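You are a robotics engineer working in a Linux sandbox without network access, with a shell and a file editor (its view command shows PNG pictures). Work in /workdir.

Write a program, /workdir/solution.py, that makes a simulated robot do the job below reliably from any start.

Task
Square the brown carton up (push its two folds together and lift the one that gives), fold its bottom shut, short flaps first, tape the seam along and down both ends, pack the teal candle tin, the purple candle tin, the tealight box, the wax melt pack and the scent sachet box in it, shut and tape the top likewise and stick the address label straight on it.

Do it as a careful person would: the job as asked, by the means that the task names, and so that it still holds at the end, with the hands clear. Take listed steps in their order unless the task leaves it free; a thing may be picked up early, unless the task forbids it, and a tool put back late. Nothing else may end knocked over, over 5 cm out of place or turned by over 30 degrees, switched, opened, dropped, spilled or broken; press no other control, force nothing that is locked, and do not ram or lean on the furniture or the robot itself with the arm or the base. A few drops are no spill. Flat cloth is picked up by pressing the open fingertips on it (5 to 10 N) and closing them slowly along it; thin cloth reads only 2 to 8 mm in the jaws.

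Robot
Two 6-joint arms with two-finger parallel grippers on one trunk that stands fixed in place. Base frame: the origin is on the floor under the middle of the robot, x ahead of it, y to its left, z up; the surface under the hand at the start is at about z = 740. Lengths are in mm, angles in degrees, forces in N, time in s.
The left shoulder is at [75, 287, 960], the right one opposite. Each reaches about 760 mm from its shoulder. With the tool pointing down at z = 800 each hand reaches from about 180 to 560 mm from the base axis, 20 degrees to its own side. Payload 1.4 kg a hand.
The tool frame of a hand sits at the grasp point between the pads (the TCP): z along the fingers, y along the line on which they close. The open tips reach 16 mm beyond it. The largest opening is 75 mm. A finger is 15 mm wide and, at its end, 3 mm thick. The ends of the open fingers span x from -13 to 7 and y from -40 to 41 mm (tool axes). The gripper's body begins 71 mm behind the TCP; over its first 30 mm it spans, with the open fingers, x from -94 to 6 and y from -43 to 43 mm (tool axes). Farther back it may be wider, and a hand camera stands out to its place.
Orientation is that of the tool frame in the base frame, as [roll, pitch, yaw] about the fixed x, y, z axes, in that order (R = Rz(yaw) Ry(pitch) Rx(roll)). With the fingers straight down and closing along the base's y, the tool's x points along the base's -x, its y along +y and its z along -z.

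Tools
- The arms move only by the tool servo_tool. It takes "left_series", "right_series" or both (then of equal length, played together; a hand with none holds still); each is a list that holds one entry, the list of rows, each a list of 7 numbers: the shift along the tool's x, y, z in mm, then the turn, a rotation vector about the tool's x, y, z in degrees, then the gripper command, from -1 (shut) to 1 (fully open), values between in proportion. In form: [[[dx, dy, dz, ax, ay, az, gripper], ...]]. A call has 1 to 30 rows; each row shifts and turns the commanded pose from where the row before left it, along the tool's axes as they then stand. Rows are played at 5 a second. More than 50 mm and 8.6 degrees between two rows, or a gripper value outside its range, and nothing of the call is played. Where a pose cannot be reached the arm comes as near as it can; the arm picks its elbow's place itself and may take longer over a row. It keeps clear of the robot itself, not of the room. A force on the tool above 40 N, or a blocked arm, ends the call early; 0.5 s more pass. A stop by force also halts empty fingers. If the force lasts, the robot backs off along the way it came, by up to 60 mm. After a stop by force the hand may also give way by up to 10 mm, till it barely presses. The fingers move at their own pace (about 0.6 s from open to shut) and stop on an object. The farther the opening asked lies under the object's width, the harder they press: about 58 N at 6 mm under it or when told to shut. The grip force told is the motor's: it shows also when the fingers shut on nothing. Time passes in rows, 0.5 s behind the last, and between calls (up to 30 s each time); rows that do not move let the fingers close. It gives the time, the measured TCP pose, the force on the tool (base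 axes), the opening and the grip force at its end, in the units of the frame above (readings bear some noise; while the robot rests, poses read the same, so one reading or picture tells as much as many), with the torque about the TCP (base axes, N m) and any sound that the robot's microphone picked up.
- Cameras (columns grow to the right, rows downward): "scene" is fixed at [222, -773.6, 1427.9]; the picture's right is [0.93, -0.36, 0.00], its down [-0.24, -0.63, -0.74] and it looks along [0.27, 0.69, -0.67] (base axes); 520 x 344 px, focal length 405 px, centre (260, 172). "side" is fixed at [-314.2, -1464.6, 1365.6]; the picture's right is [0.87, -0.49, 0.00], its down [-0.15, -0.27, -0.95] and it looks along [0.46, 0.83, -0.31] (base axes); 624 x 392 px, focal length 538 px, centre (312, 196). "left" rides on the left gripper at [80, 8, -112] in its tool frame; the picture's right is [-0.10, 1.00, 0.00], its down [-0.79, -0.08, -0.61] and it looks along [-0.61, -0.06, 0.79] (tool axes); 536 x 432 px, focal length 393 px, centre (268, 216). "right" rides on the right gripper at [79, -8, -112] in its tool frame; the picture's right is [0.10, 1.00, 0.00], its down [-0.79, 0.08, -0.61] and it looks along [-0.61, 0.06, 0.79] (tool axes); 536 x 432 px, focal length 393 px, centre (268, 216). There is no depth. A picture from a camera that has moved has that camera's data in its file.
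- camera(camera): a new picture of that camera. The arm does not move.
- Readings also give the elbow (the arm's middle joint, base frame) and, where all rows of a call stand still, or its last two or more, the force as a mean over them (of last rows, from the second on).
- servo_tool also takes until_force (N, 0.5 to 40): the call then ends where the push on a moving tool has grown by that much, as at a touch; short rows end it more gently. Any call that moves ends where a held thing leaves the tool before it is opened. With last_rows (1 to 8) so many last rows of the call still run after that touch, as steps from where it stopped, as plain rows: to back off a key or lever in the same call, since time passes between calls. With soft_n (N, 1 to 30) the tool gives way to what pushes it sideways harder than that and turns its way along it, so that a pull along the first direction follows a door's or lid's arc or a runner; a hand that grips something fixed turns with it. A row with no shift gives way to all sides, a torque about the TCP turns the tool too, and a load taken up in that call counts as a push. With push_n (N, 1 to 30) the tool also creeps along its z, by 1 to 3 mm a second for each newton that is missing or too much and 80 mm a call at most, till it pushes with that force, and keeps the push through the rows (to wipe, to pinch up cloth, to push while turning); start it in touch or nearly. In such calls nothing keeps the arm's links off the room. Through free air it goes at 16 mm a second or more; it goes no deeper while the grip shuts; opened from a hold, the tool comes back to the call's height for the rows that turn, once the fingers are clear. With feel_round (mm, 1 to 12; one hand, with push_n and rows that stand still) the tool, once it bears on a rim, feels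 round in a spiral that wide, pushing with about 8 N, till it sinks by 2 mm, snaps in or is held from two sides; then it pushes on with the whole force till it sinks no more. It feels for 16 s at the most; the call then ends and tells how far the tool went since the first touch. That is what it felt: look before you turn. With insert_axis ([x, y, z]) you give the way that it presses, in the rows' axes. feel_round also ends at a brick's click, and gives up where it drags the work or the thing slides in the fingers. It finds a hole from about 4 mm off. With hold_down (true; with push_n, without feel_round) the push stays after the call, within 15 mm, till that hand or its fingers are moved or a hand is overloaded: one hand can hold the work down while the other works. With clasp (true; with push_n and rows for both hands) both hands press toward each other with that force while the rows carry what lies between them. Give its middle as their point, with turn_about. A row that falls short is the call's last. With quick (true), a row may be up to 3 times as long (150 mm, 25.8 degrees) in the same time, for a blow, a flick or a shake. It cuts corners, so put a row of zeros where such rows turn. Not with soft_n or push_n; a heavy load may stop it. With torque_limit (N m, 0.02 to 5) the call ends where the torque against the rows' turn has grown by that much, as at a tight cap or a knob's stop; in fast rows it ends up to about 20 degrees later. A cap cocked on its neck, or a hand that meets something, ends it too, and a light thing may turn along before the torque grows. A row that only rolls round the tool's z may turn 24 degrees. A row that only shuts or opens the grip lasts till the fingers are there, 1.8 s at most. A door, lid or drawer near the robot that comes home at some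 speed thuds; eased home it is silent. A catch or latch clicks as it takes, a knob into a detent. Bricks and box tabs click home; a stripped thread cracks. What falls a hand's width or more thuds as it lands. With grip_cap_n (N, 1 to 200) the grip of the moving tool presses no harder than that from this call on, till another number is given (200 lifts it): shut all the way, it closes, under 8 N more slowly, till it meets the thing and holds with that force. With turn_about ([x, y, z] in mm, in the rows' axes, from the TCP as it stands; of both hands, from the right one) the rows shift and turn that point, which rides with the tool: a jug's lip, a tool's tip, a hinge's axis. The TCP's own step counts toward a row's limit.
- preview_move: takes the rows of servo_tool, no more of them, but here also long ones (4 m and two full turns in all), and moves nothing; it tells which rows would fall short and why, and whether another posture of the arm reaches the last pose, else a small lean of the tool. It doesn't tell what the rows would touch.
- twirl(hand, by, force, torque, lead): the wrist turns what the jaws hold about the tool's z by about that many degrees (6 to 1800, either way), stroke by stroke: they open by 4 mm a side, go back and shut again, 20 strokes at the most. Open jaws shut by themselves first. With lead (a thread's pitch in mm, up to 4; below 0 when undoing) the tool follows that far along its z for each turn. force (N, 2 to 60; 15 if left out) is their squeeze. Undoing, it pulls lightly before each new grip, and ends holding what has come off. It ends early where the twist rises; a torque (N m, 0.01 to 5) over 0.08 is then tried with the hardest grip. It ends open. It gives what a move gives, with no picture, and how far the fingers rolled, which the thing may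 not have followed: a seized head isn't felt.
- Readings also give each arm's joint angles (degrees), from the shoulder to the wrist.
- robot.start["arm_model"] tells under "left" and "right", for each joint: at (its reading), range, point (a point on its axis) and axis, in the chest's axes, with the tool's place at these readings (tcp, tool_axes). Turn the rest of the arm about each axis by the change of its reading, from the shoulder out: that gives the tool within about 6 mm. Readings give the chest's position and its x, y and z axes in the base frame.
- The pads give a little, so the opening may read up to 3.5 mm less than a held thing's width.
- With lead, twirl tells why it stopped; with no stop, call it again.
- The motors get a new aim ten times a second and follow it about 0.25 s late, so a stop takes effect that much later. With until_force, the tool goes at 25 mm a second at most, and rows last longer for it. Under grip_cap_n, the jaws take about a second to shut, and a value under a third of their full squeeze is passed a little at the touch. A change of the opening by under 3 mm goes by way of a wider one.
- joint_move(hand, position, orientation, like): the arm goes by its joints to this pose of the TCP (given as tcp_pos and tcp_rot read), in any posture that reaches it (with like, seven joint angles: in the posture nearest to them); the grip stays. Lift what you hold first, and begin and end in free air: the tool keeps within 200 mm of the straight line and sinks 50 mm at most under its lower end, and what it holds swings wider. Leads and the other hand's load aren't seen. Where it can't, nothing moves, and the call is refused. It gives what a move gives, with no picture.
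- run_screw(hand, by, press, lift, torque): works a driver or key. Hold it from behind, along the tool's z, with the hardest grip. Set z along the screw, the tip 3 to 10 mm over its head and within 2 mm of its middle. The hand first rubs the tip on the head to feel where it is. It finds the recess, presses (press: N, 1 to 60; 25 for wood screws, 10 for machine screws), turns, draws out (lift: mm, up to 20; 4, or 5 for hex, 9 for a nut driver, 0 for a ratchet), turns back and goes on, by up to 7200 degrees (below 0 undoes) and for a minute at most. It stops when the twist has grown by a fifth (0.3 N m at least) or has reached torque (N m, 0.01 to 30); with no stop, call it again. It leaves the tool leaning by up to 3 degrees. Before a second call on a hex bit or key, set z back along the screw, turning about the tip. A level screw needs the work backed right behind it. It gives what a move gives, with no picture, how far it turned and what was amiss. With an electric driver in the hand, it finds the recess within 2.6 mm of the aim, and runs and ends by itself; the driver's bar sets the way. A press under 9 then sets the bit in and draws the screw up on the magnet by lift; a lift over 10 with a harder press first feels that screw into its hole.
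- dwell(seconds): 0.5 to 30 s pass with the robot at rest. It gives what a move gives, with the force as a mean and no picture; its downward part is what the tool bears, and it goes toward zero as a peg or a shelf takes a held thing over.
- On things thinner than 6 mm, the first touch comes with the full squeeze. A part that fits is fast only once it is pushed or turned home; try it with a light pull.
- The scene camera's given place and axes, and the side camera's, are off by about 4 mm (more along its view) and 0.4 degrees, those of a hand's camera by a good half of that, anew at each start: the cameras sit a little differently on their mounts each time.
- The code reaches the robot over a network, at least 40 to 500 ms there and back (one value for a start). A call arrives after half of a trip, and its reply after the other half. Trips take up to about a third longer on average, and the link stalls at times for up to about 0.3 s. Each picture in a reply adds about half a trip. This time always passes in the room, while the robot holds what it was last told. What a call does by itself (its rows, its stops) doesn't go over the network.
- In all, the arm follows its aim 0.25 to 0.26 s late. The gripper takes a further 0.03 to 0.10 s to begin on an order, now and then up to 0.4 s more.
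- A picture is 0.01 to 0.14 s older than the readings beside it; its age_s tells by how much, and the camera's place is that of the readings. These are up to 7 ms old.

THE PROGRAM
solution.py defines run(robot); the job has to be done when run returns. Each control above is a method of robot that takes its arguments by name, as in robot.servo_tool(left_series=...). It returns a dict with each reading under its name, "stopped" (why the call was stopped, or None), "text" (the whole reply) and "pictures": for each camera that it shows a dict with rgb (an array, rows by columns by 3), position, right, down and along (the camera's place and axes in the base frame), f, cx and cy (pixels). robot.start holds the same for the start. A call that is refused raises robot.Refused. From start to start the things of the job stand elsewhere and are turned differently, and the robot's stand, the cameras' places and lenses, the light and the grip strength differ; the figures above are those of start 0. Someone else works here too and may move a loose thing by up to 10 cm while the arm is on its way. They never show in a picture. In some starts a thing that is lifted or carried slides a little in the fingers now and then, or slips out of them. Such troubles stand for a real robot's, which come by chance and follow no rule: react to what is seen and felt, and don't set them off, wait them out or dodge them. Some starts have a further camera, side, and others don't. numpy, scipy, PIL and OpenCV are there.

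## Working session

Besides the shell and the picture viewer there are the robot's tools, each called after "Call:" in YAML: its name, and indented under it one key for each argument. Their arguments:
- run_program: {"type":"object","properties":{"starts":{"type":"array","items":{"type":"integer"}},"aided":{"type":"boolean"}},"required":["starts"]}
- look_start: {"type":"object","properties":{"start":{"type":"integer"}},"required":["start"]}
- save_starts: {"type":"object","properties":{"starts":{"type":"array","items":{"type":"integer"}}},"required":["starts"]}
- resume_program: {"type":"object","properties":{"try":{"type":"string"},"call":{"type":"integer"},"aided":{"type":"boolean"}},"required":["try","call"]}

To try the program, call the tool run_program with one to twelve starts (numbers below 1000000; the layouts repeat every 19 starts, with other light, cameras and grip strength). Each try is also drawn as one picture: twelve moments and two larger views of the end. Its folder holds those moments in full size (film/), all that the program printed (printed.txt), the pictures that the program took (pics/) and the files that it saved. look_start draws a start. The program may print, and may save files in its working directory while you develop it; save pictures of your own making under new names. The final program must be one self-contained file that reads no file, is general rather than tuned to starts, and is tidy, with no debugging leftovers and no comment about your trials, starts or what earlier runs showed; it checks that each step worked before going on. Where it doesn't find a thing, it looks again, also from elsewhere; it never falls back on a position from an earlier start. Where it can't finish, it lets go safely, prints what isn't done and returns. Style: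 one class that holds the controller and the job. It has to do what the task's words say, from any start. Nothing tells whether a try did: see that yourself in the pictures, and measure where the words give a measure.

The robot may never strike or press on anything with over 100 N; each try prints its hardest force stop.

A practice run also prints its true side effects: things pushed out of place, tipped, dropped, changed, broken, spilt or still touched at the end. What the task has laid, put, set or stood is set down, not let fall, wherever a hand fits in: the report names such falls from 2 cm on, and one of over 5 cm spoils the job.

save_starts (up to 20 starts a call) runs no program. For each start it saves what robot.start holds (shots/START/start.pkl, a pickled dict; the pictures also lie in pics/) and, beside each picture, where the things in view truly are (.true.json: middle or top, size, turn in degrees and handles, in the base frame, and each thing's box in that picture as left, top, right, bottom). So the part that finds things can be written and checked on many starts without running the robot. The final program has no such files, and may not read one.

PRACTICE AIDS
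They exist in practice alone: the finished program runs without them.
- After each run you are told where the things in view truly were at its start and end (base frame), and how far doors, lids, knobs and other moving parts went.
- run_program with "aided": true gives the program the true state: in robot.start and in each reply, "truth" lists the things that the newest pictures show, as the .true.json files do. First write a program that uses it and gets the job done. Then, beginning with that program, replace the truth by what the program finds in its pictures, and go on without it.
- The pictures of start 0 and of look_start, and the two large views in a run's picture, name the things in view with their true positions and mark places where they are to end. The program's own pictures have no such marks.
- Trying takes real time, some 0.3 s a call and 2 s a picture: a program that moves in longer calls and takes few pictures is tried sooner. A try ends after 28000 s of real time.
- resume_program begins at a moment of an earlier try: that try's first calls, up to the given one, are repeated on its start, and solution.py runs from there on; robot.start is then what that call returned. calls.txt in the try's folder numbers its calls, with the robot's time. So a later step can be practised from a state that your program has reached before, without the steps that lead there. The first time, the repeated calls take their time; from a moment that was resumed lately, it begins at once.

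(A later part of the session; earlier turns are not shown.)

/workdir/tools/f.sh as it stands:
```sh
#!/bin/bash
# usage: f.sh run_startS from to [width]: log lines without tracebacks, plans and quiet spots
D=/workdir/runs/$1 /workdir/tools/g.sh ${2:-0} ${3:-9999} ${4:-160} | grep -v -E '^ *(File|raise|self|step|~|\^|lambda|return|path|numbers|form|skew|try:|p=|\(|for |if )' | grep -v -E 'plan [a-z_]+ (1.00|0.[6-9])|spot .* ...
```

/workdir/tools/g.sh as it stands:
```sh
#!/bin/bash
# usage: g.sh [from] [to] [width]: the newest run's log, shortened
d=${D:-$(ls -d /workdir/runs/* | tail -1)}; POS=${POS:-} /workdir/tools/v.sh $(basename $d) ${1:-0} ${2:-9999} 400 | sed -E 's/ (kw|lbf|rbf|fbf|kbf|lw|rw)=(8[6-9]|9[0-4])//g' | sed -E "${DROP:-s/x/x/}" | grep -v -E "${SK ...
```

```bash
cd /workdir; ls; ls runs | tail -15; wc -l src/*.py; tools/f.sh 114_start102 880 930 200 | head -120
```

```text
__pycache__
aid.py
dev.py
final.py
kin.py
packer.py
pics
runs
shots
solution.py
src
start0
tools
view
111_start0
112_start0
113_start0
114_start100
114_start102
114_start103
114_start104
114_start105
114_start106
114_start107
114_start110
114_start96
114_start97
114_start98
114_start99
   326 src/a_head.py
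   291 src/a_sight.py
   340 src/b_motion.py
   226 src/c_survey.py
   267 src/d_goods.py
   438 src/e_square.py
   390 src/f_carton.py
   122 src/g_label.py
   149 src/h_job.py
  2549 total
883 met (-8.3 -1.7) C(526 -171 792)y-70t90 c(-35 38 26)y81t1 c(19 49 25)y48t6 ktf=46 ltf=88 rtf=88 s(-11 36 56)y-2t1 t(-2 -26 25)y0t0 w(-15 -23 66)y-1t90
885 shoved 7.6 C(526 -171 792)y-69t90 c(-34 39 26)y80t1 c(20 48 25)y47t6 ktf=46 ltf=88 rtf=88 s(-11 38 56)y-3t1 t(-2 -26 25)y-1t0 w(-15 -22 66)y-2t90
886 released C(526 -171 792)y-69t90 c(-34 39 26)y80t1 c(20 48 25)y47t6 ftf=50 ktf=46 ltf=88 rtf=88 s(-11 38 56)y-3t1 t(-2 -26 25)y-1t0 w(-15 -22 66)y-2t90
889 spot carton (448 -202 -69) moved (13 -2 -5) 0.95 1.00 err ?
897 seam -3.0 -0.3 0.117 0.007 C(526 -171 792)y-69t90 c(-34 39 26)y80t1 c(20 48 25)y47t6 ftf=90 ktf=90 ltf=90 rtf=90 s(-11 38 56)y-3t1 t(-2 -26 25)y-1t0 w(-15 -22 66)y-2t90
897 down C(526 -171 792)y-69t90 c(-34 39 26)y80t1 c(20 48 25)y47t6 ftf=90 ktf=90 ltf=90 rtf=90 s(-11 38 56)y-3t1 t(-2 -26 25)y-1t0 w(-15 -22 66)y-2t90
903 landed [ 3.8 6. -9.4] C(526 -171 792)y-69t90 c(-34 39 26)y80t1 c(20 48 25)y47t6 ftf=90 ktf=90 ltf=90 rtf=90 s(-11 38 56)y-3t1 t(-2 -26 25)y-1t0 w(-15 -22 66)y-2t90
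903 trouble Traceback (most recent call last):
packer.Slipped
 C(526 -171 792)y-69t90 c(-34 39 26)y80t1 c(20 48 25)y47t6 ftf=90 ktf=90 ltf=90 rtf=90 s(-11 38 56)y-3t1 t(-2 -26 25)y-1t0 w(-15 -22 66)y-2t90
924 met (-8.8 -2.8) C(526 -171 792)y-69t90 c(-34 39 26)y80t1 c(20 48 25)y47t6 ftf=52 ktf=53 ltf=88 rtf=88 s(-11 38 56)y-3t1 t(-2 -26 25)y-1t0 w(-15 -22 66)y-2t90
926 shoved 5.3 C(524 -171 792)y-69t90 c(-35 38 26)y81t1 c(20 48 25)y47t6 ktf=53 ltf=88 rtf=88 s(-11 36 56)y-2t1 t(-1 -26 25)y0t0 w(-14 -23 66)y-1t90
927 released C(524 -171 792)y-69t90 c(-35 38 26)y81t1 c(20 48 25)y47t6 ftf=52 ktf=53 ltf=88 rtf=88 s(-12 37 56)y-2t1 t(-1 -26 25)y0t0 w(-14 -23 66)y-1t90
930 spot carton (446 -203 -69) moved (11 -3 -5) 0.95 1.00 err ?
```

```bash
cd /workdir; cat src/f_carton.py
```

```text
    # Flaps

    def folding(self, short, ends, radii, asides, stances=STANCES, offset=0):
        """Takes the free hands to two opposite flaps. Returns their paths for folding them.

        For the left and the right flap there are the angle to which it goes and the finger's distance
        from its crease. asides is the range for where along the creases the hands push, the left one with an offset.
        """
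        shares = np.concatenate([[0, 0], np.linspace(0, 1, 9)])
        inward = min(ends) >= 0
        gaps = vec(35, 20, *[4] * 9) * (1 if inward else -1)
        angles = np.outer(ends, shares)

        def make(aside, *stances):
            paths = {}
            for k, hand in enumerate(HANDS):
                outward = rz(self.places[CARTON][2] + 90 * short + 90 * SIDE[hand])
                flap = outward @ ry(-angles[k])
                hinge = self.on_carton(0, 0, -4 * short) + outward[:, 0] * (HALF_LONG if short else HALF_WIDE)
                tips = hinge + radii[k] * flap[..., 2] + gaps[:, None] * flap[..., 0]
                tips[0] += (100 - radii[k]) * UP
                lean = outward @ ry(stances[6 + k] * (0.5 - shares) * (ends[k] > 0)) @ outward.T
                paths[hand] = at_tip(tips + (SIDE[hand] * aside[..., None] + offset * (k == 0)) * outward[:, 1],
                                     lean @ tool(*stances[3 * k:3 * k + 3]))
            return {hand: path for hand, path in paths.items() if hand not in self.holding}

        def touched():
            return standing_blocks(self.places[CARTON], self.top,
                                   *((tuple(angles), 0) if short else (90 * inward, tuple(angles[::-1]))))

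        self.blocks[CARTON] = standing_blocks(self.places[CARTON], self.top, 90 * (inward and not short))
        return spelled(make, self.approach(CARTON, make, [asides, *stances] + [(-20, 10, 70)] * 2,
                                           lambda: self.obstacles(CARTON), touched, None))

    def fold(self, paths, backer=None):
        """Folds flaps along their paths, or a long one while a hand backs the carton.

        Cuts the paths off where the hands got to. Tells how hard the flaps resisted toward the end, and by how much
        the fingertips missed their ends, as they do when a flap jams and the carton gives way instead.
        """
        self.play({hand: path[1:3] for hand, path in paths.items()}, step=15)
        folders = {hand: path[3:] for hand, path in paths.items() if hand != backer}
        ends = {hand: tip_of(folders[hand][-1]) if hand in folders else self.tip(hand) for hand in HANDS}
        beside = {}
        if backer:
            inward = -SIDE[backer] * rz(self.places[CARTON][2])[:, 1]
            beside[backer] = [pushing(backer, pose, force * inward)
                              for pose, force in zip(paths[backer][3:], (4, 5.5, 5.5, 4.5, 3, 1.5, 0, 0))]
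        efforts = self.follow(folders, 14, 0, beside)
        misses = [np.linalg.norm(ends[hand] - self.tip(hand)) for hand in HANDS]
        self.log('held', np.round(efforts, 1).T.tolist(), 'miss', np.round(misses))
        for path in paths.values():
            del path[3 + len(efforts):]
        return np.mean(efforts[-5 if len(folders) == 1 else -3:], 0).min() if len(efforts) > 6 else 0, sum(misses)

    def let_go(self, paths):
        self.play({hand: path[:0:-2] + path[:1] for hand, path in paths.items()}, step=15)
        self.holding -= set(paths)
        self.log('let go')

    def fold_short(self, width, pitches, ends, radii, asides, offset=0):
        """Folds the short flaps in and holds them for a while. Returns the hands' paths.

        The left hand is open by this width. A long flap that leans in would bar the way; then both are bent out.
        """
        for _ in range(3):
            yaw = self.places[CARTON][2]
            self.grip.update(left=width, right=0)
            paths = self.folding(True, ends, radii, asides,
                                 [(yaw - 1, yaw, yaw + 1), pitches, (-1, 0, 1), *STANCES[3:]], offset)
            if self.fold(paths)[0] > 2.2:
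                self.wait(15)
                return paths
            self.let_go(paths)
            if len(paths['left']) < 7:
                self.flare()
        raise Failed('the short flaps could not be folded')

    def flare(self):
        """Bends both long flaps outward."""
        self.grip.update(left=0, right=0)
        paths = self.folding(False, (-36, -36), (62, 62), (-30, 0, 30))
        self.fold(paths)
        self.let_go(paths)

    def fold_long(self, ends, radii, folded, asides=(-30, 10, 45)):
        """Folds one long flap while the other hand backs the carton. Then the long flaps are folded this far."""
        if not self.holding:
            self.grip['left'] = 0
        for least in (3.2, 2.6, 2.2):
            paths = self.folding(False, ends, radii, asides)
            resistance, miss = self.fold(paths, None if self.holding else HANDS[ends.index(0)])
            self.wait(8 if resistance > least and miss < 36 else 0.5)
            self.let_go(paths)
            if miss >= 36:
                break
            if resistance > least:
                self.reshape((153, self.top, folded))
                return
        raise Failed('a long flap could not be folded')

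    def shut_bottom(self):
        """Folds the short flaps so far in that they spring back to level, and the far long flap over them.

        The left hand pushes with two fingers, which keeps the loose walls square.
        """
        self.let_go(self.fold_short(OPEN, (0, 25, 60), (152, 165), (48, 48), (-15, 0, 15)))
        self.fold_long((90, 0), (55, 18), (50, 0))

    def shut_top(self):
        """Folds the short flaps and the near long one over the goods.

        These leave the left short flap no room to be bent far in, so it is held till the near long flap is on it.
        The hand that holds it has its other finger behind the far wall, which backs the carton.
        """
        self.bring(self.work, 0.55 * self.top, 2)
        paths = self.fold_short(60, (50, 65, 85), (100, 155), (36, 48), (-29, -28, -27), -30)
        self.holding.add('left')
        self.let_go({'right': paths.pop('right')})
        try:
            self.fold_long((0, 90), (0, 58), (0, 50), (35, 60, 80))
        finally:
            self.let_go(paths)

    # The tape gun

    def gun_pose(self, place, mount, height=0):
        """The pose in which a hand holds the gun that lies at a place.

        The mount tells where on the handle the hand grips, and its yaw and pitch against the gun.
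        """
        along, yaw, pitch = mount
        return within(place, along, GUN_GRIP[1], GUN_HEIGHT + height), tool(place[2] + yaw, pitch)

    def handling(self, goal):
        """The maker of the paths for taking the gun and for laying it down at a goal, if there is one."""
        def make(*mount):
            places = np.repeat([self.places[GUN], self.places[GUN] if goal is None else goal], 2, 0).T
            return {'right': self.gun_pose(places, mount, vec(70, 0, 0, 60))}

        return make

    def take_gun(self, mounts, goal=None):
        """Takes the gun with a mount from these ranges, so that it can be laid down at the goal."""
        self.mount = self.approach(GUN, self.handling(goal), mounts, lambda: self.obstacles('table', GUN),
                                   lambda: self.blocks['table'], 52, ['right'])
        if self.gun_home is None:
            self.gun_home = self.places[GUN]
        self.settle('right', self.gun_pose(self.places[GUN], self.mount, 50))
        self.descend('right', self.gun_pose(self.places[GUN], self.mount), 17)
        self.set_grip('right', 0, rest=2, grip_cap_n=200)
        self.log('gun', self.width('right'))
        if self.state['stopped'] or abs(self.width('right') - 22) > 2.5:
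            raise Slipped
        grip, rot = vec(self.mount[0], *GUN_GRIP[1:]), tool(*self.mount[1:])
        self.held['right'] = np.column_stack([(GUN_BALLS[:, :3] - grip) @ rot, GUN_BALLS[:, 3]])
        self.weight['right'] = (GUN_CENTRE - grip) @ rot
        del self.blocks[GUN]
        self.shift('right', 60 * UP, step=20)

    def lay_gun(self, place):
        """Lays the gun down at a place."""
        down = self.gun_pose(place, self.mount)
        self.settle_over('right', down, 30)
        self.move('right', down, step=10)
        self.held['right'] = self.weight['right'] = None
        self.move('right', down)
        self.set_grip('right', 52)
        self.shift('right', 70 * UP, step=20)
        self.note(GUN, place)

    def regain_gun(self):
        """Lets go of the carton, lays the gun down if the hand still has it, and finds it again."""
        if 'left' in self.holding:
            self.reshape((153, self.top, 50))
        self.holding.clear()
        self.free('left')
        self.park('left')
        if self.held['right'] is not None and self.width('right') > 5:
            self.free('right')
            self.lay_gun(self.places[GUN])
        self.held['right'] = self.weight['right'] = None
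        self.set_grip('right', 52)
        self.free('right')
        self.seek(GUN)

    def bring_gun(self, goal):
        """Lays the gun at a place, unless it is there. One that lies far out is drawn in, one askew turned in stages."""
        for tries in range(10):
            turned = wrap(goal[2] - self.places[GUN][2])
            if np.linalg.norm((goal - self.places[GUN])[:2]) < 22 + 2 * tries and abs(turned) < 5 + tries:
                return
            choices = [(goal, 0, 1), (goal, 180, 1)]
            if self.reach(GUN) < 480 or tries > 4:
                halfway = vec(*self.ready[:2], self.places[GUN][2] + np.clip(turned, -60, 60))
                choices += [(place, yaw, 25) for place in (goal, halfway) for yaw in (0, 180)]
            for place, yaw, play in choices:
                mounts = [(-125, -58, -57), (yaw - play, yaw, yaw + play), (-25, -10, 20) if yaw else (5, 15, 52)]
                if self.plan(self.handling(place), mounts, self.obstacles('table', GUN), self.blocks['table'], 52)[1] > -0.1:
                    break
            else:
                self.draw_in('right', GUN)
                continue
            try:
                self.take_gun(mounts, place)
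                self.lay_gun(place)
                if not self.spot(GUN, [self.look('right')]):
                    self.seek(GUN)
            except Slipped:
                self.regain_gun()
        raise Failed('the tape gun could not be laid in its place')

    def taping(self, along, height, lean, push=0, press=0):
        """The aim that has the gun's roller at this point of the seam, where it exerts these forces."""
        yaw = self.places[CARTON][2]
        rot = gun_rotation(yaw, lean) @ tool(*self.mount[1:])
        roller = self.on_carton(along, 0, height)
        pose = roller - rot @ self.roller, rot
        return loaded('right', pose, (roller, rz(yaw) @ vec(push, 0, -press))) if push or press else pose

    def align_roller(self):
        """Finds with the left camera where the roller truly is, by the tape that runs round it."""
        self.roller = (ROLLER - GUN_GRIP) @ tool(*self.mount[1:])
        self.travel('right', self.taping(150, 25, 0))
        for _ in range(3):
            self.settle('right', self.taping(145, 20, 0))
            view = self.look('left')
            pos, rot = self.pose('right')
            spots = points(*np.meshgrid(np.arange(-35, 6, 5), -12, np.arange(-70, 71), indexing='ij'))[:, 0]
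            spots = pos + (self.roller + spots @ tool(*self.mount[1:])) @ rot.T
            taped = np.nan_to_num(sample(view, coloured(view, 'tape'), spots), nan=0.4).mean(0)
            marks = np.convolve(taped, [-1] * 10 + [1] * 48 + [-1] * 10, 'same')
            off = marks.argmax() - 70.5
            self.log('roller', off, marks.max().round(1))
            if marks.max() < 15:
                raise Slipped
            self.roller += vec(0, 0, off) @ tool(*self.mount[1:])
            if abs(off) < 4:
                return

    def roll(self, *aim):
        """Leads the roller to an aim of taping and steers it back to the seam. Returns where it has got to."""
        if self.move('right', self.taping(*aim), step=8):
            raise Failed('the tape gun was stopped')
        axes = rz(self.places[CARTON][2])
        pos, rot = self.pose('right')
        along, across, height = (pos + rot @ self.roller - self.on_carton(0, 0, 0)) @ axes
        self.sag['right'] -= 0.4 * np.clip(across, -5, 5) * axes[:, 1]
        self.log('roll', vec(*aim).round(1), vec(along, across, height).round(), self.force('right') @ axes, self.state.get('heard', '')[:8])
        return along, height

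    def heard(self, sound):
        return sound in self.state.get('heard', '')

    def hold_flaps(self):
        """Presses both long flaps down with the left hand's open fingers."""
        def make(pitch, along):
            return {'left': at_tip(self.on_carton(along, 0, vec(75, 20, 3)), tool(self.places[CARTON][2], pitch))}

        numbers = self.approach(CARTON, make, [(37, 40, 43), (-65, -60, -50)], lambda: self.obstacles(CARTON),
                                lambda: [], OPEN)
        above, low, down = spelled(make, numbers)['left']
        self.settle('left', above)
        self.move('left', low, step=10)
        self.set_grip('left', 50)
        self.move('left', pushing('left', down, -6 * UP), pushing('left', down, -19 * UP), step=5)
        self.holding.add('left')
        self.reshape((153, self.top, 90))
        self.find_seam()
        self.log('down')
        return down

    def find_seam(self):
        """Corrects the carton's place by the line that the left camera sees between the pressed flaps."""
        view = self.look('left')
        along, across = np.arange(-90, 91, 6), np.arange(-30, 30.1, 0.5)
        shade = sample(view, view.hsv[..., 2], self.on_carton(along[:, None], across, CARD))
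        lines = np.minimum(np.nan_to_num(np.abs(shade / ndimage.median_filter(shade, (1, 21)) - 1)), 0.15)
        middles, slopes = np.meshgrid(np.arange(-20, 20.1, 0.5), np.arange(-0.1, 0.101, 0.005))
        columns = np.round(2 * (middles[..., None] + slopes[..., None] * along - across[0])).astype(int)
        marks = lines[np.arange(len(along)), columns].mean(-1)
        middle, slope = middles.flat[marks.argmax()], slopes.flat[marks.argmax()]
        self.log('seam', middle, np.degrees(slope).round(1), marks.max().round(3), np.median(marks).round(3))
        if marks.max() > 0.045:
            self.note(CARTON, vec(*self.on_carton(0, middle, 0)[:2], self.places[CARTON][2] + np.degrees(slope)))

    def hold_aside(self, down):
        """Takes the left hand out of the gun's way, to press on the carton beside the seam."""
        path = [self.taping(*row) for row in filled(TAPING, 2)]

        def make(along, *stance):
            pos, rot = at_tip(self.on_carton(along, 60, 3 + np.zeros(len(path))), tool(*stance))
            return {'left': (pos, rot), 'right': tuple(np.array(parts) + 0 * like for parts, like
                                                       in zip(zip(*path), (pos, rot)))}

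        numbers, _ = self.plan(make, [(-85, -20, 50), (-110, -35, 30), (0, 25, 60), (-75, -30, 10)],
                               self.obstacles(CARTON), self.blocks[CARTON], 0)
        aside = spelled(make, numbers)['left'][0]
        back = -rz(self.places[CARTON][2])[:, 0]
        self.move('left', down, shifted(down, 22 * UP + 5 * back), shifted(down, 42 * UP + 30 * back), step=10)
        self.gather({'left': shifted(aside, 30 * UP)})
        self.move('left', aside, pushing('left', aside, -12 * UP), pushing('left', aside, -25 * UP), step=8)
        return aside

    def tape_up(self):
        """Lays the tape up the right end and over its edge. Returns the height at which the roller runs on the top.

        The push is eased at the edge, where the soft arm would else shoot on over the top.
        """
        low = max(-68, 43 - self.top)
        self.settle('right', self.taping(145, low, 0), step=15)
        self.roll(125, low, 0, -1)
        wall = self.roll(120, low, 0, -2.5)[0]
        for height in (low, -44, -21):
            self.roll(wall - 3, height, 0, -5.5)
        for height in (-21, *range(-10, 35, 4)):
            along, level = self.roll(wall, height, 0, -2.3)
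            if along < wall - 14:
                break
        level = self.roll(along, level, 3, 0, 6)[1]
        for lift in (0, 4, 8):
            along, height = self.roll(45, level + lift, 12, 0, 6.5)
            if along < 65:
                return height
        raise Failed('the tape gun did not get over the edge')

    def tape_down(self, level):
        """Lays the tape along the top and down the left end, and tilts the gun till its blade cuts it."""
        for along, _, lean in filled(TAPING[:4], 2)[1:]:
            level = self.roll(along, level, lean, 0, 6.5)[1]
        for along in range(-95, -165, -5):
            wall, height = self.roll(along, level, lean, 0, 6.5)
            if height < level - 5.5:
                break
        self.roll(wall + 3, level - 27, lean)
        wall = self.roll(along - 9, level - 27, lean, 2)[0]
        push = 5.5
        for aim in np.linspace(level - 28, level - 76, 4):
            wall, height = self.roll(wall, aim, lean, push)
            if height > aim + 20:
                self.roll(wall - 12, aim, lean)
                wall, height = self.roll(wall - 3, aim, lean, push)
            if wall > along + 30:
                raise Failed('the tape gun did not get down the left end')
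            push += 0.6 * (not self.heard('rip'))
        for lean, lift in ((56, 0), (50, 0), (44, 0), (38, 0), (35, 5), (32, 10), (27, 17)):
            self.roll(wall, aim + lift, lean, push)
            if self.heard('snap'):
                break
        self.move('right', self.taping(wall - 30, aim + 10, 45), step=12)

    def tape(self):
        """Tapes the seam and both its ends, while the left hand holds the carton."""
        down = self.hold_flaps()
        self.take_gun([(-43, -42, -41), (179, 180, 181), (-16, -15, -14)])
        self.align_roller()
        level = self.tape_up()
        self.holding.add('right')
        aside = self.hold_aside(down)
        self.tape_down(level)
        self.move('left', aside, shifted(aside, 40 * UP), step=15)
        self.holding.clear()
        self.log('taped')
        self.park('left')
        self.lay_gun(self.places[GUN])

    def contrasts(self, ends=False):
        """How much stronger and redder the colour is where the tape belongs than beside it: on top, and on the ends."""
        across, depths = np.arange(-57, 58, 3), np.arange(12, 37, 4)[:, None]
        left = self.peek('left', self.on_carton(-HALF_LONG * ends, 0, -20), 330, (0, 35, 0))
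        self.park('left')
        scene = self.look('scene')
        parts = [(self.on_carton(np.arange(-90, 91, 15)[:, None], across, CARD), (scene, left))]
        if ends:
            right = self.peek('right', self.on_carton(HALF_LONG, 0, -20), 330, (100, 20, 0))
            parts += [(self.on_carton(HALF_LONG, across, -depths), (scene, right)),
                      (self.on_carton(-HALF_LONG, across, -depths), (left,))]
        contrasts = []
        for spots, views in parts:
            strengths = np.ma.masked_invalid([sample(view, view.hsv @ (-0.04, 1, 0), spots) for view in views])
            contrast = strengths[..., abs(across) < 16].mean(-1) - strengths[..., abs(across) > 35].mean(-1)
            contrasts.append(contrast.max(0).filled(0.2))
        self.log('tape contrast', *[str(np.int32(100 * contrast)) for contrast in contrasts])
        return contrasts

    def taped(self):
        """Tells whether the tape shows all along the seam and down both ends."""
        self.locate()
        return np.concatenate(self.contrasts(True)).min() > 0.08
```

```bash
cd /workdir; cat src/h_job.py src/c_survey.py
```

```text
    # The job

    def locate(self):
        """Takes the hands out of the way and finds the carton. While its flaps are open, it may have gone skew."""
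        for hand in HANDS:
            self.park(hand)
        agreed = self.spot(CARTON, [self.look('scene')])
        if self.form in (TUBE, UPENDED) and agreed < 0.72:
            self.inspect(self.form)
        elif not agreed:
            self.seek(CARTON)

    def bring(self, goal, height=0, leeway=1):
        """Takes the carton to a place, unless it is about there. A squared one is clasped at this height."""
        for tries in range(5):
            self.locate()
            if (np.abs(self.places[CARTON] - goal) < vec(12, 15, 3) * (leeway + tries / 2)).all():
                return
            if height:
                self.shove(goal, [(0, height + rise) for rise in (1.5, *[5.5] * 6, 2.5)])
            else:
                self.drag(goal)
        raise Failed('the carton could not be brought to its place')

    def prepare(self):
        self.survey()
        self.lay_out()
        self.log('layout', self.front, self.flat, self.work, self.final, self.places[CARTON], self.places[LABEL], self.places[GUN])

    def square_up(self):
        self.clear_zone()
        for _ in range(5):
            self.bring(self.flat)
            if self.square():
                scene = self.look('scene')
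                if not self.spot(CARTON, [scene], 0.8):
                    self.shapes[CARTON], self.form = SHAPES[CARTON], None
                    if self.spot(CARTON, [scene], 0.8):
                        continue
                    self.inspect(TUBE)
                return
        raise Failed('the carton does not open')

    def upend(self):
        """Stands the carton on its top flaps and sees to it that its walls are square."""
        for _ in range(7):
            if self.form == TUBE and self.skew > 18:
                self.reopen()
            elif self.form == TUBE:
                self.stand_up(TUBE, UPENDED)
            elif abs(self.skew) > 8:
                self.true_up(self.skew)
            elif (np.abs(self.places[CARTON] - self.work) > (45, 55, 12)).any():
                self.bring(self.work, 0.55 * self.top, 2)
            else:
                return
            self.inspect(UPENDED, TUBE)
        raise Failed('the carton could not be stood up square')

    def seal(self, place):
        for _ in range(5):
            self.bring_gun(self.ready)
            self.bring(place, 0.55 * self.top)
            try:
                self.tape()
            except (Slipped, Failed):
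                self.log('trouble', __import__('traceback').format_exc(limit=-2))
                self.regain_gun()
                continue
            if self.taped():
                return
        raise Failed('the tape does not cover the seam')

    def right_way_up(self):
        """Tips the carton on its side and stands it on its taped bottom. It may swing on to that by itself."""
        for _ in range(6):
            if self.form == LYING:
                self.stand_up(LYING, UPRIGHT)
            else:
                self.bring(self.work, 0.55 * self.top)
                self.shove(self.work, TIPPING)
            if self.inspect(LYING, SEALED) == SEALED and self.contrasts()[0].mean() < 0.12:
                self.reshape(UPRIGHT)
                self.bring(self.work, 0.55 * self.top, 3)
                return
        raise Failed('the carton could not be stood on its bottom')

    def tidy_up(self):
        if self.gun_home is not None:
            self.bring_gun(self.gun_home)
        for hand in HANDS:
            self.park(hand)

    def back_off(self):
        """Puts what the hands hold back where it lay, and takes them out of the way."""
        if self.weight['right'] is not None:
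            self.regain_gun()
        self.holding.clear()
        for hand in HANDS:
            if self.held[hand] is not None:
                name, pose = self.taken
                if self.width(hand) > 5:
                    self.settle_over(hand, pose, 50)
                    self.put(hand, name, pose)
                    self.note(name, self.places[name])
                self.lose(hand, name)
            self.free(hand)
        for hand in HANDS:
            self.park(hand)

    def attempt(self, step, *arguments):
        """Does a step. Returns what went wrong, or None."""
        try:
            step(*arguments)
        except Exception as trouble:
            self.log('trouble', __import__('traceback').format_exc(limit=-4))
            return str(trouble) or type(trouble).__name__
        return None

    def work_through(self, first=0):
        """Does the steps in their order, each with up to three attempts."""
        steps = [('find the things', self.prepare),
                 ('square the carton', self.square_up),
                 ('upend it', self.upend),
                 ("fold the bottom's short flaps and far flap", self.shut_bottom),
                 ("fold the bottom's near flap", self.fold_long, (0, 90), (-6, 55), 50),
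                 ('tape the bottom', lambda: self.seal(self.work)),
                 ('stand the carton upright', self.right_way_up),
                 *((f'pack the {name}', self.pack, name) for name in GOODS),
                 ("fold the top's short flaps and near flap", self.shut_top),
                 ("fold the top's far flap", self.fold_long, (90, 0), (55, -6), 50),
                 ('tape the top', lambda: self.seal(self.final)),
                 ('lay the label on', self.stick_label),
                 ('press it down straight', self.smooth_label),
                 ('put the tape gun back', self.tidy_up)]
        for k, (_, *step) in enumerate(steps):
            if k < first: continue
            for _ in range(3):
                trouble = self.attempt(*step)
                if not trouble:
                    break
                self.attempt(self.back_off)
            else:
                self.attempt(self.tidy_up)
                print(f'Gave up: {trouble}. Not done:', '; '.join(what for what, *_ in steps[k:]))
                return
            self.save(__import__('aid').STEPS[k])
        print('The job is done.')

    # Sight

    def look(self, camera):
        """A new view of a camera: its picture in hue, saturation and brightness, and what the robot hides in it."""
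        picture = self.robot.camera(camera=camera)['pictures'][camera]
        view = SimpleNamespace(
            name=camera, focus=picture['f'], centre=vec(picture['cx'], picture['cy']) - 0.5, patches={},
            stated=(vec(*picture['position']), np.array([picture[key] for key in ('right', 'down', 'along')]).T),
            tool=self.reading(camera) if camera in HANDS else None)
        view.camera = true_camera(view, self.error[camera])
        rgb = cv2.GaussianBlur(np.float32(picture['rgb']), (0, 0), 0.7)
        height, width = rgb.shape[:2]
        spots = cast(view, np.stack(np.meshgrid(np.arange(0, width, 4), np.arange(0, height, 4)), -1), TABLE)
        coarse = rgb[::4, ::4]
        table = ((np.abs(spots - (480, -130, TABLE)) < (220, 520, 1)).all(-1) & (np.abs(coarse.max(-1) - 160) < 75)
                 & (coarse.min(-1) > 0.75 * coarse.max(-1)))
        greys = self.grey.setdefault(camera, [])
        if table.mean() > 0.1 or not greys:
            greys.append(np.median(coarse[table], 0) if table.any() else vec(150, 150, 150))
        view.hsv = cv2.cvtColor(np.float32(rgb / np.median(greys, 0)), cv2.COLOR_RGB2HSV)
        hidden, near = np.zeros((2, height, width), np.uint8)
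        for hand in HANDS:
            centres, radii = hull(hand, self.joints(hand), self.width(hand))
            depths = ((centres - view.camera[0]) @ view.camera[1])[:, 2]
            for pixel, depth, radius in zip(np.round(project(view, centres)).astype(int), depths, radii):
                if depth > radius + 15:
                    cv2.circle(near, pixel.tolist(), int(view.focus * (radius + 18) / depth), 1, -1)
                    if radius > 25 and hand != camera:
                        cv2.circle(hidden, pixel.tolist(), int(view.focus * (radius + 8) / depth), 1, -1)
        hidden |= cv2.morphologyEx(near & coloured(view, 'black'), cv2.MORPH_OPEN, np.ones((5, 5)))
        view.clear = ndimage.distance_transform_cdt(np.pad(hidden == 0, 1))[1:-1, 1:-1]
        return view

    def calibrate(self, views):
        """Finds the things, and the errors of arms and cameras that make all views agree on their places."""
        sights = []
        for name, (colour, parts) in self.shapes.items():
            found = consensus(views, colour, parts, self.behind)
            if found:
                self.places[name] = found[0][1]
                sights += [(view, name, rim(view, colour, placed(parts, place), 5)) for view, place in found]
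        self.adjust(views, sights)
        sights = []
        for name, place in self.places.items():
            colour, parts = self.shapes[name]
            for view in views:
                agreed, share = match([view], colour, placed(parts, place))
                if agreed > 0.5 and share > 0.2:
                    sights.append((view, name, rim(view, colour, placed(parts, place), 3)))
        self.adjust(views, sights)

    def adjust(self, views, sights):
        """Refines errors and places so that each (view, thing, rim) fits."""
        values = {**self.error, **self.places}
        ends = np.cumsum([len(value) for value in values.values()])
        spans = {name: slice(end - len(values[name]), end) for name, end in zip(values, ends)}
        known = {}

        def residuals(numbers):
            keys = [(k, *numbers[spans[view.name]], *numbers[spans[name]]) for k, (view, name, _) in enumerate(sights)]
            for key, (view, name, pixels) in zip(keys, sights):
                if key not in known:
                    view.camera = true_camera(view, numbers[spans[view.name]])
                    known[key] = misfit(view, pixels[::len(pixels) // 40 + 1],
                                        placed(self.shapes[name][1], numbers[spans[name]]))
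            return np.concatenate([known[key] for key in keys])

        places = np.concatenate(list(self.places.values()))
        spread = np.concatenate([ARM_SPREAD, ARM_SPREAD, SCENE_SPREAD]) / 10
        numbers = refine(residuals, np.concatenate(list(values.values())), np.concatenate([0 * spread, places]),
                         np.concatenate([spread, np.full(len(places), 20)]), 7)
        for name, span in spans.items():
            (self.error if name in self.error else self.places)[name] = numbers[span]
        for view in views:
            view.camera = true_camera(view, self.error[view.name])

    def peek(self, hand, target, distance=380, stance=(0, 15, 0)):
        """Takes a hand to where its camera sees a point, and looks. The stance's yaw counts from the arm's heading."""
        toward = heading(target - vec(60, 300 * SIDE[hand], 0))

        def make(yaw, pitch, roll, away):
            rot = tool(toward + yaw, pitch, roll)
            return {hand: (target - rot @ CAMERA - away[..., None] * (rot @ SIGHT), rot)}

        ranges = [(value - span, value, value + span) for value, span in zip((*stance, distance), (50, 35, 35, 130))]
        numbers, mark = self.plan(make, ranges, self.obstacles())
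        if mark > 0.4:
            self.gather({hand: spelled(make, numbers)[hand][0]}, self.grip[hand])
        return self.look(hand)

    def park(self, hand):
        home = vec(90, 570 * SIDE[hand], 980), tool(80 * SIDE[hand])
        if apart(self.aim[hand], home)[0] > 5:
            self.travel(hand, home)

    def note(self, name, place):
        """Takes note of where a thing lies."""
        self.places[name] = place = np.array(place, float)
        rot = rz(place[2])
        self.blocks[name] = [block(rot @ (part.min(0) + part.max(0)) / 2 + vec(*place[:2], TABLE), rot,
                                   np.ptp(part, axis=0) / 2) for part in BULK.get(name, self.shapes[name][1])]

    def find_poster(self, views):
        """Finds the poster by the bright edge of its foot."""
        x, y, yaw = np.meshgrid(np.arange(540, 880, 7), np.arange(-450, -60, 20), np.arange(-15, 16, 3))
        rots = rz(yaw.reshape(-1, 1))
        feet = np.stack([x.ravel(), y.ravel(), np.full(x.size, TABLE)], -1)
        lines = feet[:, None] + np.linspace(-210, 210, 22)[:, None] * rots[..., 1]
        best = brightening(views, lines, 9 * rots[..., 0]).argmax()
        foot, board = feet[best], rots[best, 0] @ ry(18)
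        self.behind = foot[0] + 50
        self.blocks['poster'] = [block(foot + board @ vec(75, 0, 130), board, (80, 230, 190))]
        self.blocks['decor'] = [block(foot + vec(200, 0, 0), np.eye(3), (80, 1200, 130)),
                                block(foot + vec(260, 0, 0), np.eye(3), (50, 1200, 600))]

    def find_edges(self, views):
        """Finds the table's front and left edges."""
        spots = np.array([self.places[name][:2] for name in GOODS])
        xs, ys = np.arange(120, spots[:, 0].min() - 20, 4), np.arange(spots[:, 1].max() + 60, 700, 4)
        lines = np.stack(np.meshgrid(xs, np.linspace(-650, 300, 60), TABLE, indexing='ij'), -1)[:, :, 0]
        steps = brightening(views, lines, vec(5, 0, 0))
        self.front = xs[steps > 0.6 * steps.max()].max() if steps.max() > 0 else xs[-1]
        view = self.peek('left', vec(self.front + 170, ys[0] + 110, TABLE), 450)
        self.park('left')
        lines = np.stack(np.meshgrid(self.front + np.linspace(20, 350, 60), ys, TABLE), -1)[:, :, 0]
        steps = np.abs(brightening([view], lines, vec(0, -5, 0)))
        self.left_edge = ys[steps >= 0.6 * steps.max()].min()
        self.log('edge', self.left_edge, steps.max().round(3), np.median(steps).round(3))

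    def survey(self):
        """Finds all things and calibrates arms and cameras on them."""
        self.blocks['unknown'] = [block((500, 0, TABLE), np.eye(3), (400, 900, 85)),
                                  block((800, -200, TABLE), np.eye(3), (220, 600, 340))]
        for hand in HANDS:
            self.park(hand)
        views = [self.look('scene')]
        self.find_poster(views)
        seen = {name: consensus(views, *shape, self.behind) for name, shape in self.shapes.items()}
        seen = {name: vec(*found[0][1][:2], TABLE) for name, found in seen.items() if found}
        goods = np.median([seen[name] for name in GOODS if name in seen] + [vec(self.behind - 300, 120, TABLE)], 0)
        middle = seen.get(CARTON, vec(self.behind - 320, -260, TABLE))
        right = seen.get(GUN, vec(self.behind - 250, -570, TABLE))
        between = (goods + middle) / 2
        for hand, looks in (('left', ((goods, (0, 10, 0)), (goods, (75, 0, 0)), (goods, (-70, 5, 0)),
                                      (goods, (20, 20, 35)), (between, (-10, 15, -30)), (between, (30, 30, 0)))),
                            ('right', ((right, (0, 15, 0)), (middle, (-70, 0, 0)), (middle, (10, 10, 30)),
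                                       (between, (70, 5, 0)), (goods, (0, 35, 0)), (between, (-20, 15, -30))))):
            views += [self.peek(hand, target, stance=stance) for target, stance in looks]
            self.park(hand)
        self.calibrate(views)
        self.find_poster(views)
        for name in self.shapes:
            if name not in self.places:
                self.seek(name)
        self.find_edges(views)
        del self.blocks['unknown']
        self.places[CARTON][2] = wrap(self.places[CARTON][2] + 90, 180) - 90
        self.places[LABEL][2] = wrap(self.places[LABEL][2], 180)
        for name, place in self.places.items():
            self.note(name, place)

    def spot(self, name, views, needed=0.62):
        """Takes note of a thing if the views show it, be it near its last place or elsewhere.

        Returns how well the views agree with it, or 0.
        """
        colour, parts = self.shapes[name]
        last = self.places.get(name)

        def guesses():
            if last is not None:
                yield last
            yield from (place for _, place in consensus(views, colour, parts, self.behind)[:1])

        best, found = None, 0
        for guess in guesses():
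            place = fit(views, colour, lambda place: placed(parts, place), guess, (18, 8, 4))
            marks = [match([view], colour, placed(parts, place)) for view in views]
            agreed = max([agreed for agreed, share in marks if share > 0.25], default=0)
            if agreed > needed:
                best, found, needed = place, agreed, agreed + 0.08
            if agreed > 0.85:
                break
        if best is not None:
            if name != GUN and last is not None:
                best[2] = last[2] + wrap(best[2] - last[2], 180) * (len(parts[0]) < 24)
            self.note(name, best)
        return found

    def approach(self, name, make, ranges, solid, touched, width, cameras=('scene',)):
        """Plans paths at a thing, takes the hands to their beginnings and looks whether it is still there.

        solid and touched are functions that give the blocks. Returns the numbers for make.
        """
        sure = name == CARTON and self.holding
        for _ in range(5):
            before = self.places[name]
            numbers, mark = self.plan(make, ranges, solid(), touched(), width)
            if mark < -0.6:
                raise Failed(f'there is no room for the hands at the {name}')
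            self.gather({hand: path[0] for hand, path in spelled(make, numbers).items()}, width)
            if sure:
                return numbers
            agreed = self.spot(name, [self.look(camera) for camera in cameras])
            if not agreed:
                self.seek(name)
                sure = np.abs(self.places[name] - before).max() < 15
            elif np.abs(self.places[name] - before).max() < 15:
                if name == CARTON and agreed < 0.85:
                    self.note(name, before)
                return numbers
        raise Failed(f'the {name} does not stay in its place')

    def seek(self, name):
        """Looks for a thing from one lookout after the other, the nearest to its last place first."""
        last = self.places.get(name, vec(450, -570 if name == GUN else 100))[:2]
        idle = [hand for hand in HANDS if self.held[hand] is None and hand not in self.holding]
        for hand, target in sorted(LOOKOUTS, key=lambda lookout: np.linalg.norm(lookout[1] - last)):
            if hand in idle:
                view = self.peek(hand, vec(*target, TABLE), 450)
                for free in idle:
                    self.park(free)
                if self.spot(name, [view, self.look('scene')]):
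                    return
        raise Failed(f'the {name} is not to be found')
```

```bash
cd /workdir; grep -n -A14 "^903 trouble" runs/114_start102/log.txt | cut -c1-220; awk '$1>=896 && $1<=904' runs/114_start102/log.txt | cut -c1-260 | head -40
```

```text
346:903 trouble Traceback (most recent call last):
347-  File "/workdir/packer.py", line 2039, in take_gun
348-    self.descend('right', self.gun_pose(self.places[GUN], self.mount), 17)
349-    ~~~~~~~~~~~~^^^^^^^^^^^^^^^^^^^^^^^^^^^^^^^^^^^^^^^^^^^^^^^^^^^^^^^^^^
350-  File "/workdir/packer.py", line 783, in descend
351-    raise Slipped
352-packer.Slipped
353- L(427 -150 844)(0 -0 15) R(393 -638 780)(-1 2 1) C(526 -171 792)y-69t90 c(-34 39 26)y80t1 c(20 48 25)y47t6 ftf=90 ktf=90 kw=91 lbf=90 ltf=90 lw=89 rtf=90 s(-11 38 56)y-3t1 t(-2 -26 25)y-1t0 w(-15 -22 66)y-2t90
354-912 spot tape gun (417 -600 34) moved (-2 -3 1) 0.98 1.02 err (-6 1 1)
355-913 spot carton (448 -202 -69) moved (3 1 0) 0.95 1.00 err ?
356-913 plan shove 1.00 [34. -0.  7. 37. -5. 24.] 0.3s
357-917 spot carton (448 -204 -70) moved (-0 -2 -1) 0.83 0.30 err (-7 -5 -1)
358-924 met (-8.8 -2.8) L(405 -94 796)(-2 3 2) R(486 -300 798)(2 -3 0) C(526 -171 792)y-69t90 c(-34 39 26)y80t1 c(20 48 25)y47t6 ftf=52 ktf=53 lbf=90 ltf=88 lw=89 rbf=90 rtf=88 rw=89 s(-11 38 56)y-3t1 t(-2 -26 25)y-1t0 w
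359-926 shoved 5.3 L(391 -101 802)(-0 3 1) R(484 -298 804)(-1 -3 3) C(524 -171 792)y-69t90 c(-35 38 26)y81t1 c(20 48 25)y47t6 ktf=53 kw=91 lbf=90 ltf=88 lw=89 rbf=90 rtf=88 rw=89 s(-11 36 56)y-2t1 t(-1 -26 25)y0t0 w(-14 
360-927 released L(369 -61 856)(1 -1 -1) R(503 -335 864)(-4 2 -2) C(524 -171 792)y-69t90 c(-35 38 26)y81t1 c(20 48 25)y47t6 ftf=52 ktf=53 lbf=90 ltf=88 lw=89 rbf=90 rtf=88 rw=89 s(-12 37 56)y-2t1 t(-1 -26 25)y0t0 w(-14 -
897 seam -3.0 -0.3 0.117 0.007 L(427 -150 844)(0 0 15) C(526 -171 792)y-69t90 c(-34 39 26)y80t1 c(20 48 25)y47t6 fbf=90 ftf=90 ktf=90 kw=91 lbf=90 ltf=90 lw=89 rtf=90 s(-11 38 56)y-3t1 t(-2 -26 25)y-1t0 w(-15 -22 66)y-2t90
897 down L(427 -150 844)(0 0 15) C(526 -171 792)y-69t90 c(-34 39 26)y80t1 c(20 48 25)y47t6 fbf=90 ftf=90 ktf=90 kw=91 lbf=90 ltf=90 lw=89 rtf=90 s(-11 38 56)y-3t1 t(-2 -26 25)y-1t0 w(-15 -22 66)y-2t90
897 plan handling 1.00 [-42. 180. -15.] 0.1s
899 spot tape gun (419 -597 33) moved (1 3 0) 1.00 0.57 err (-4 4 0)
903 landed [ 3.8  6.  -9.4] L(427 -150 844)(0 -0 15) R(393 -638 780)(-1 2 1) C(526 -171 792)y-69t90 c(-34 39 26)y80t1 c(20 48 25)y47t6 ftf=90 ktf=90 kw=91 lbf=90 ltf=90 lw=89 rtf=90 s(-11 38 56)y-3t1 t(-2 -26 25)y-1t0 w(-15 -22 66)y-2t90
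903 trouble Traceback (most recent call last):
```

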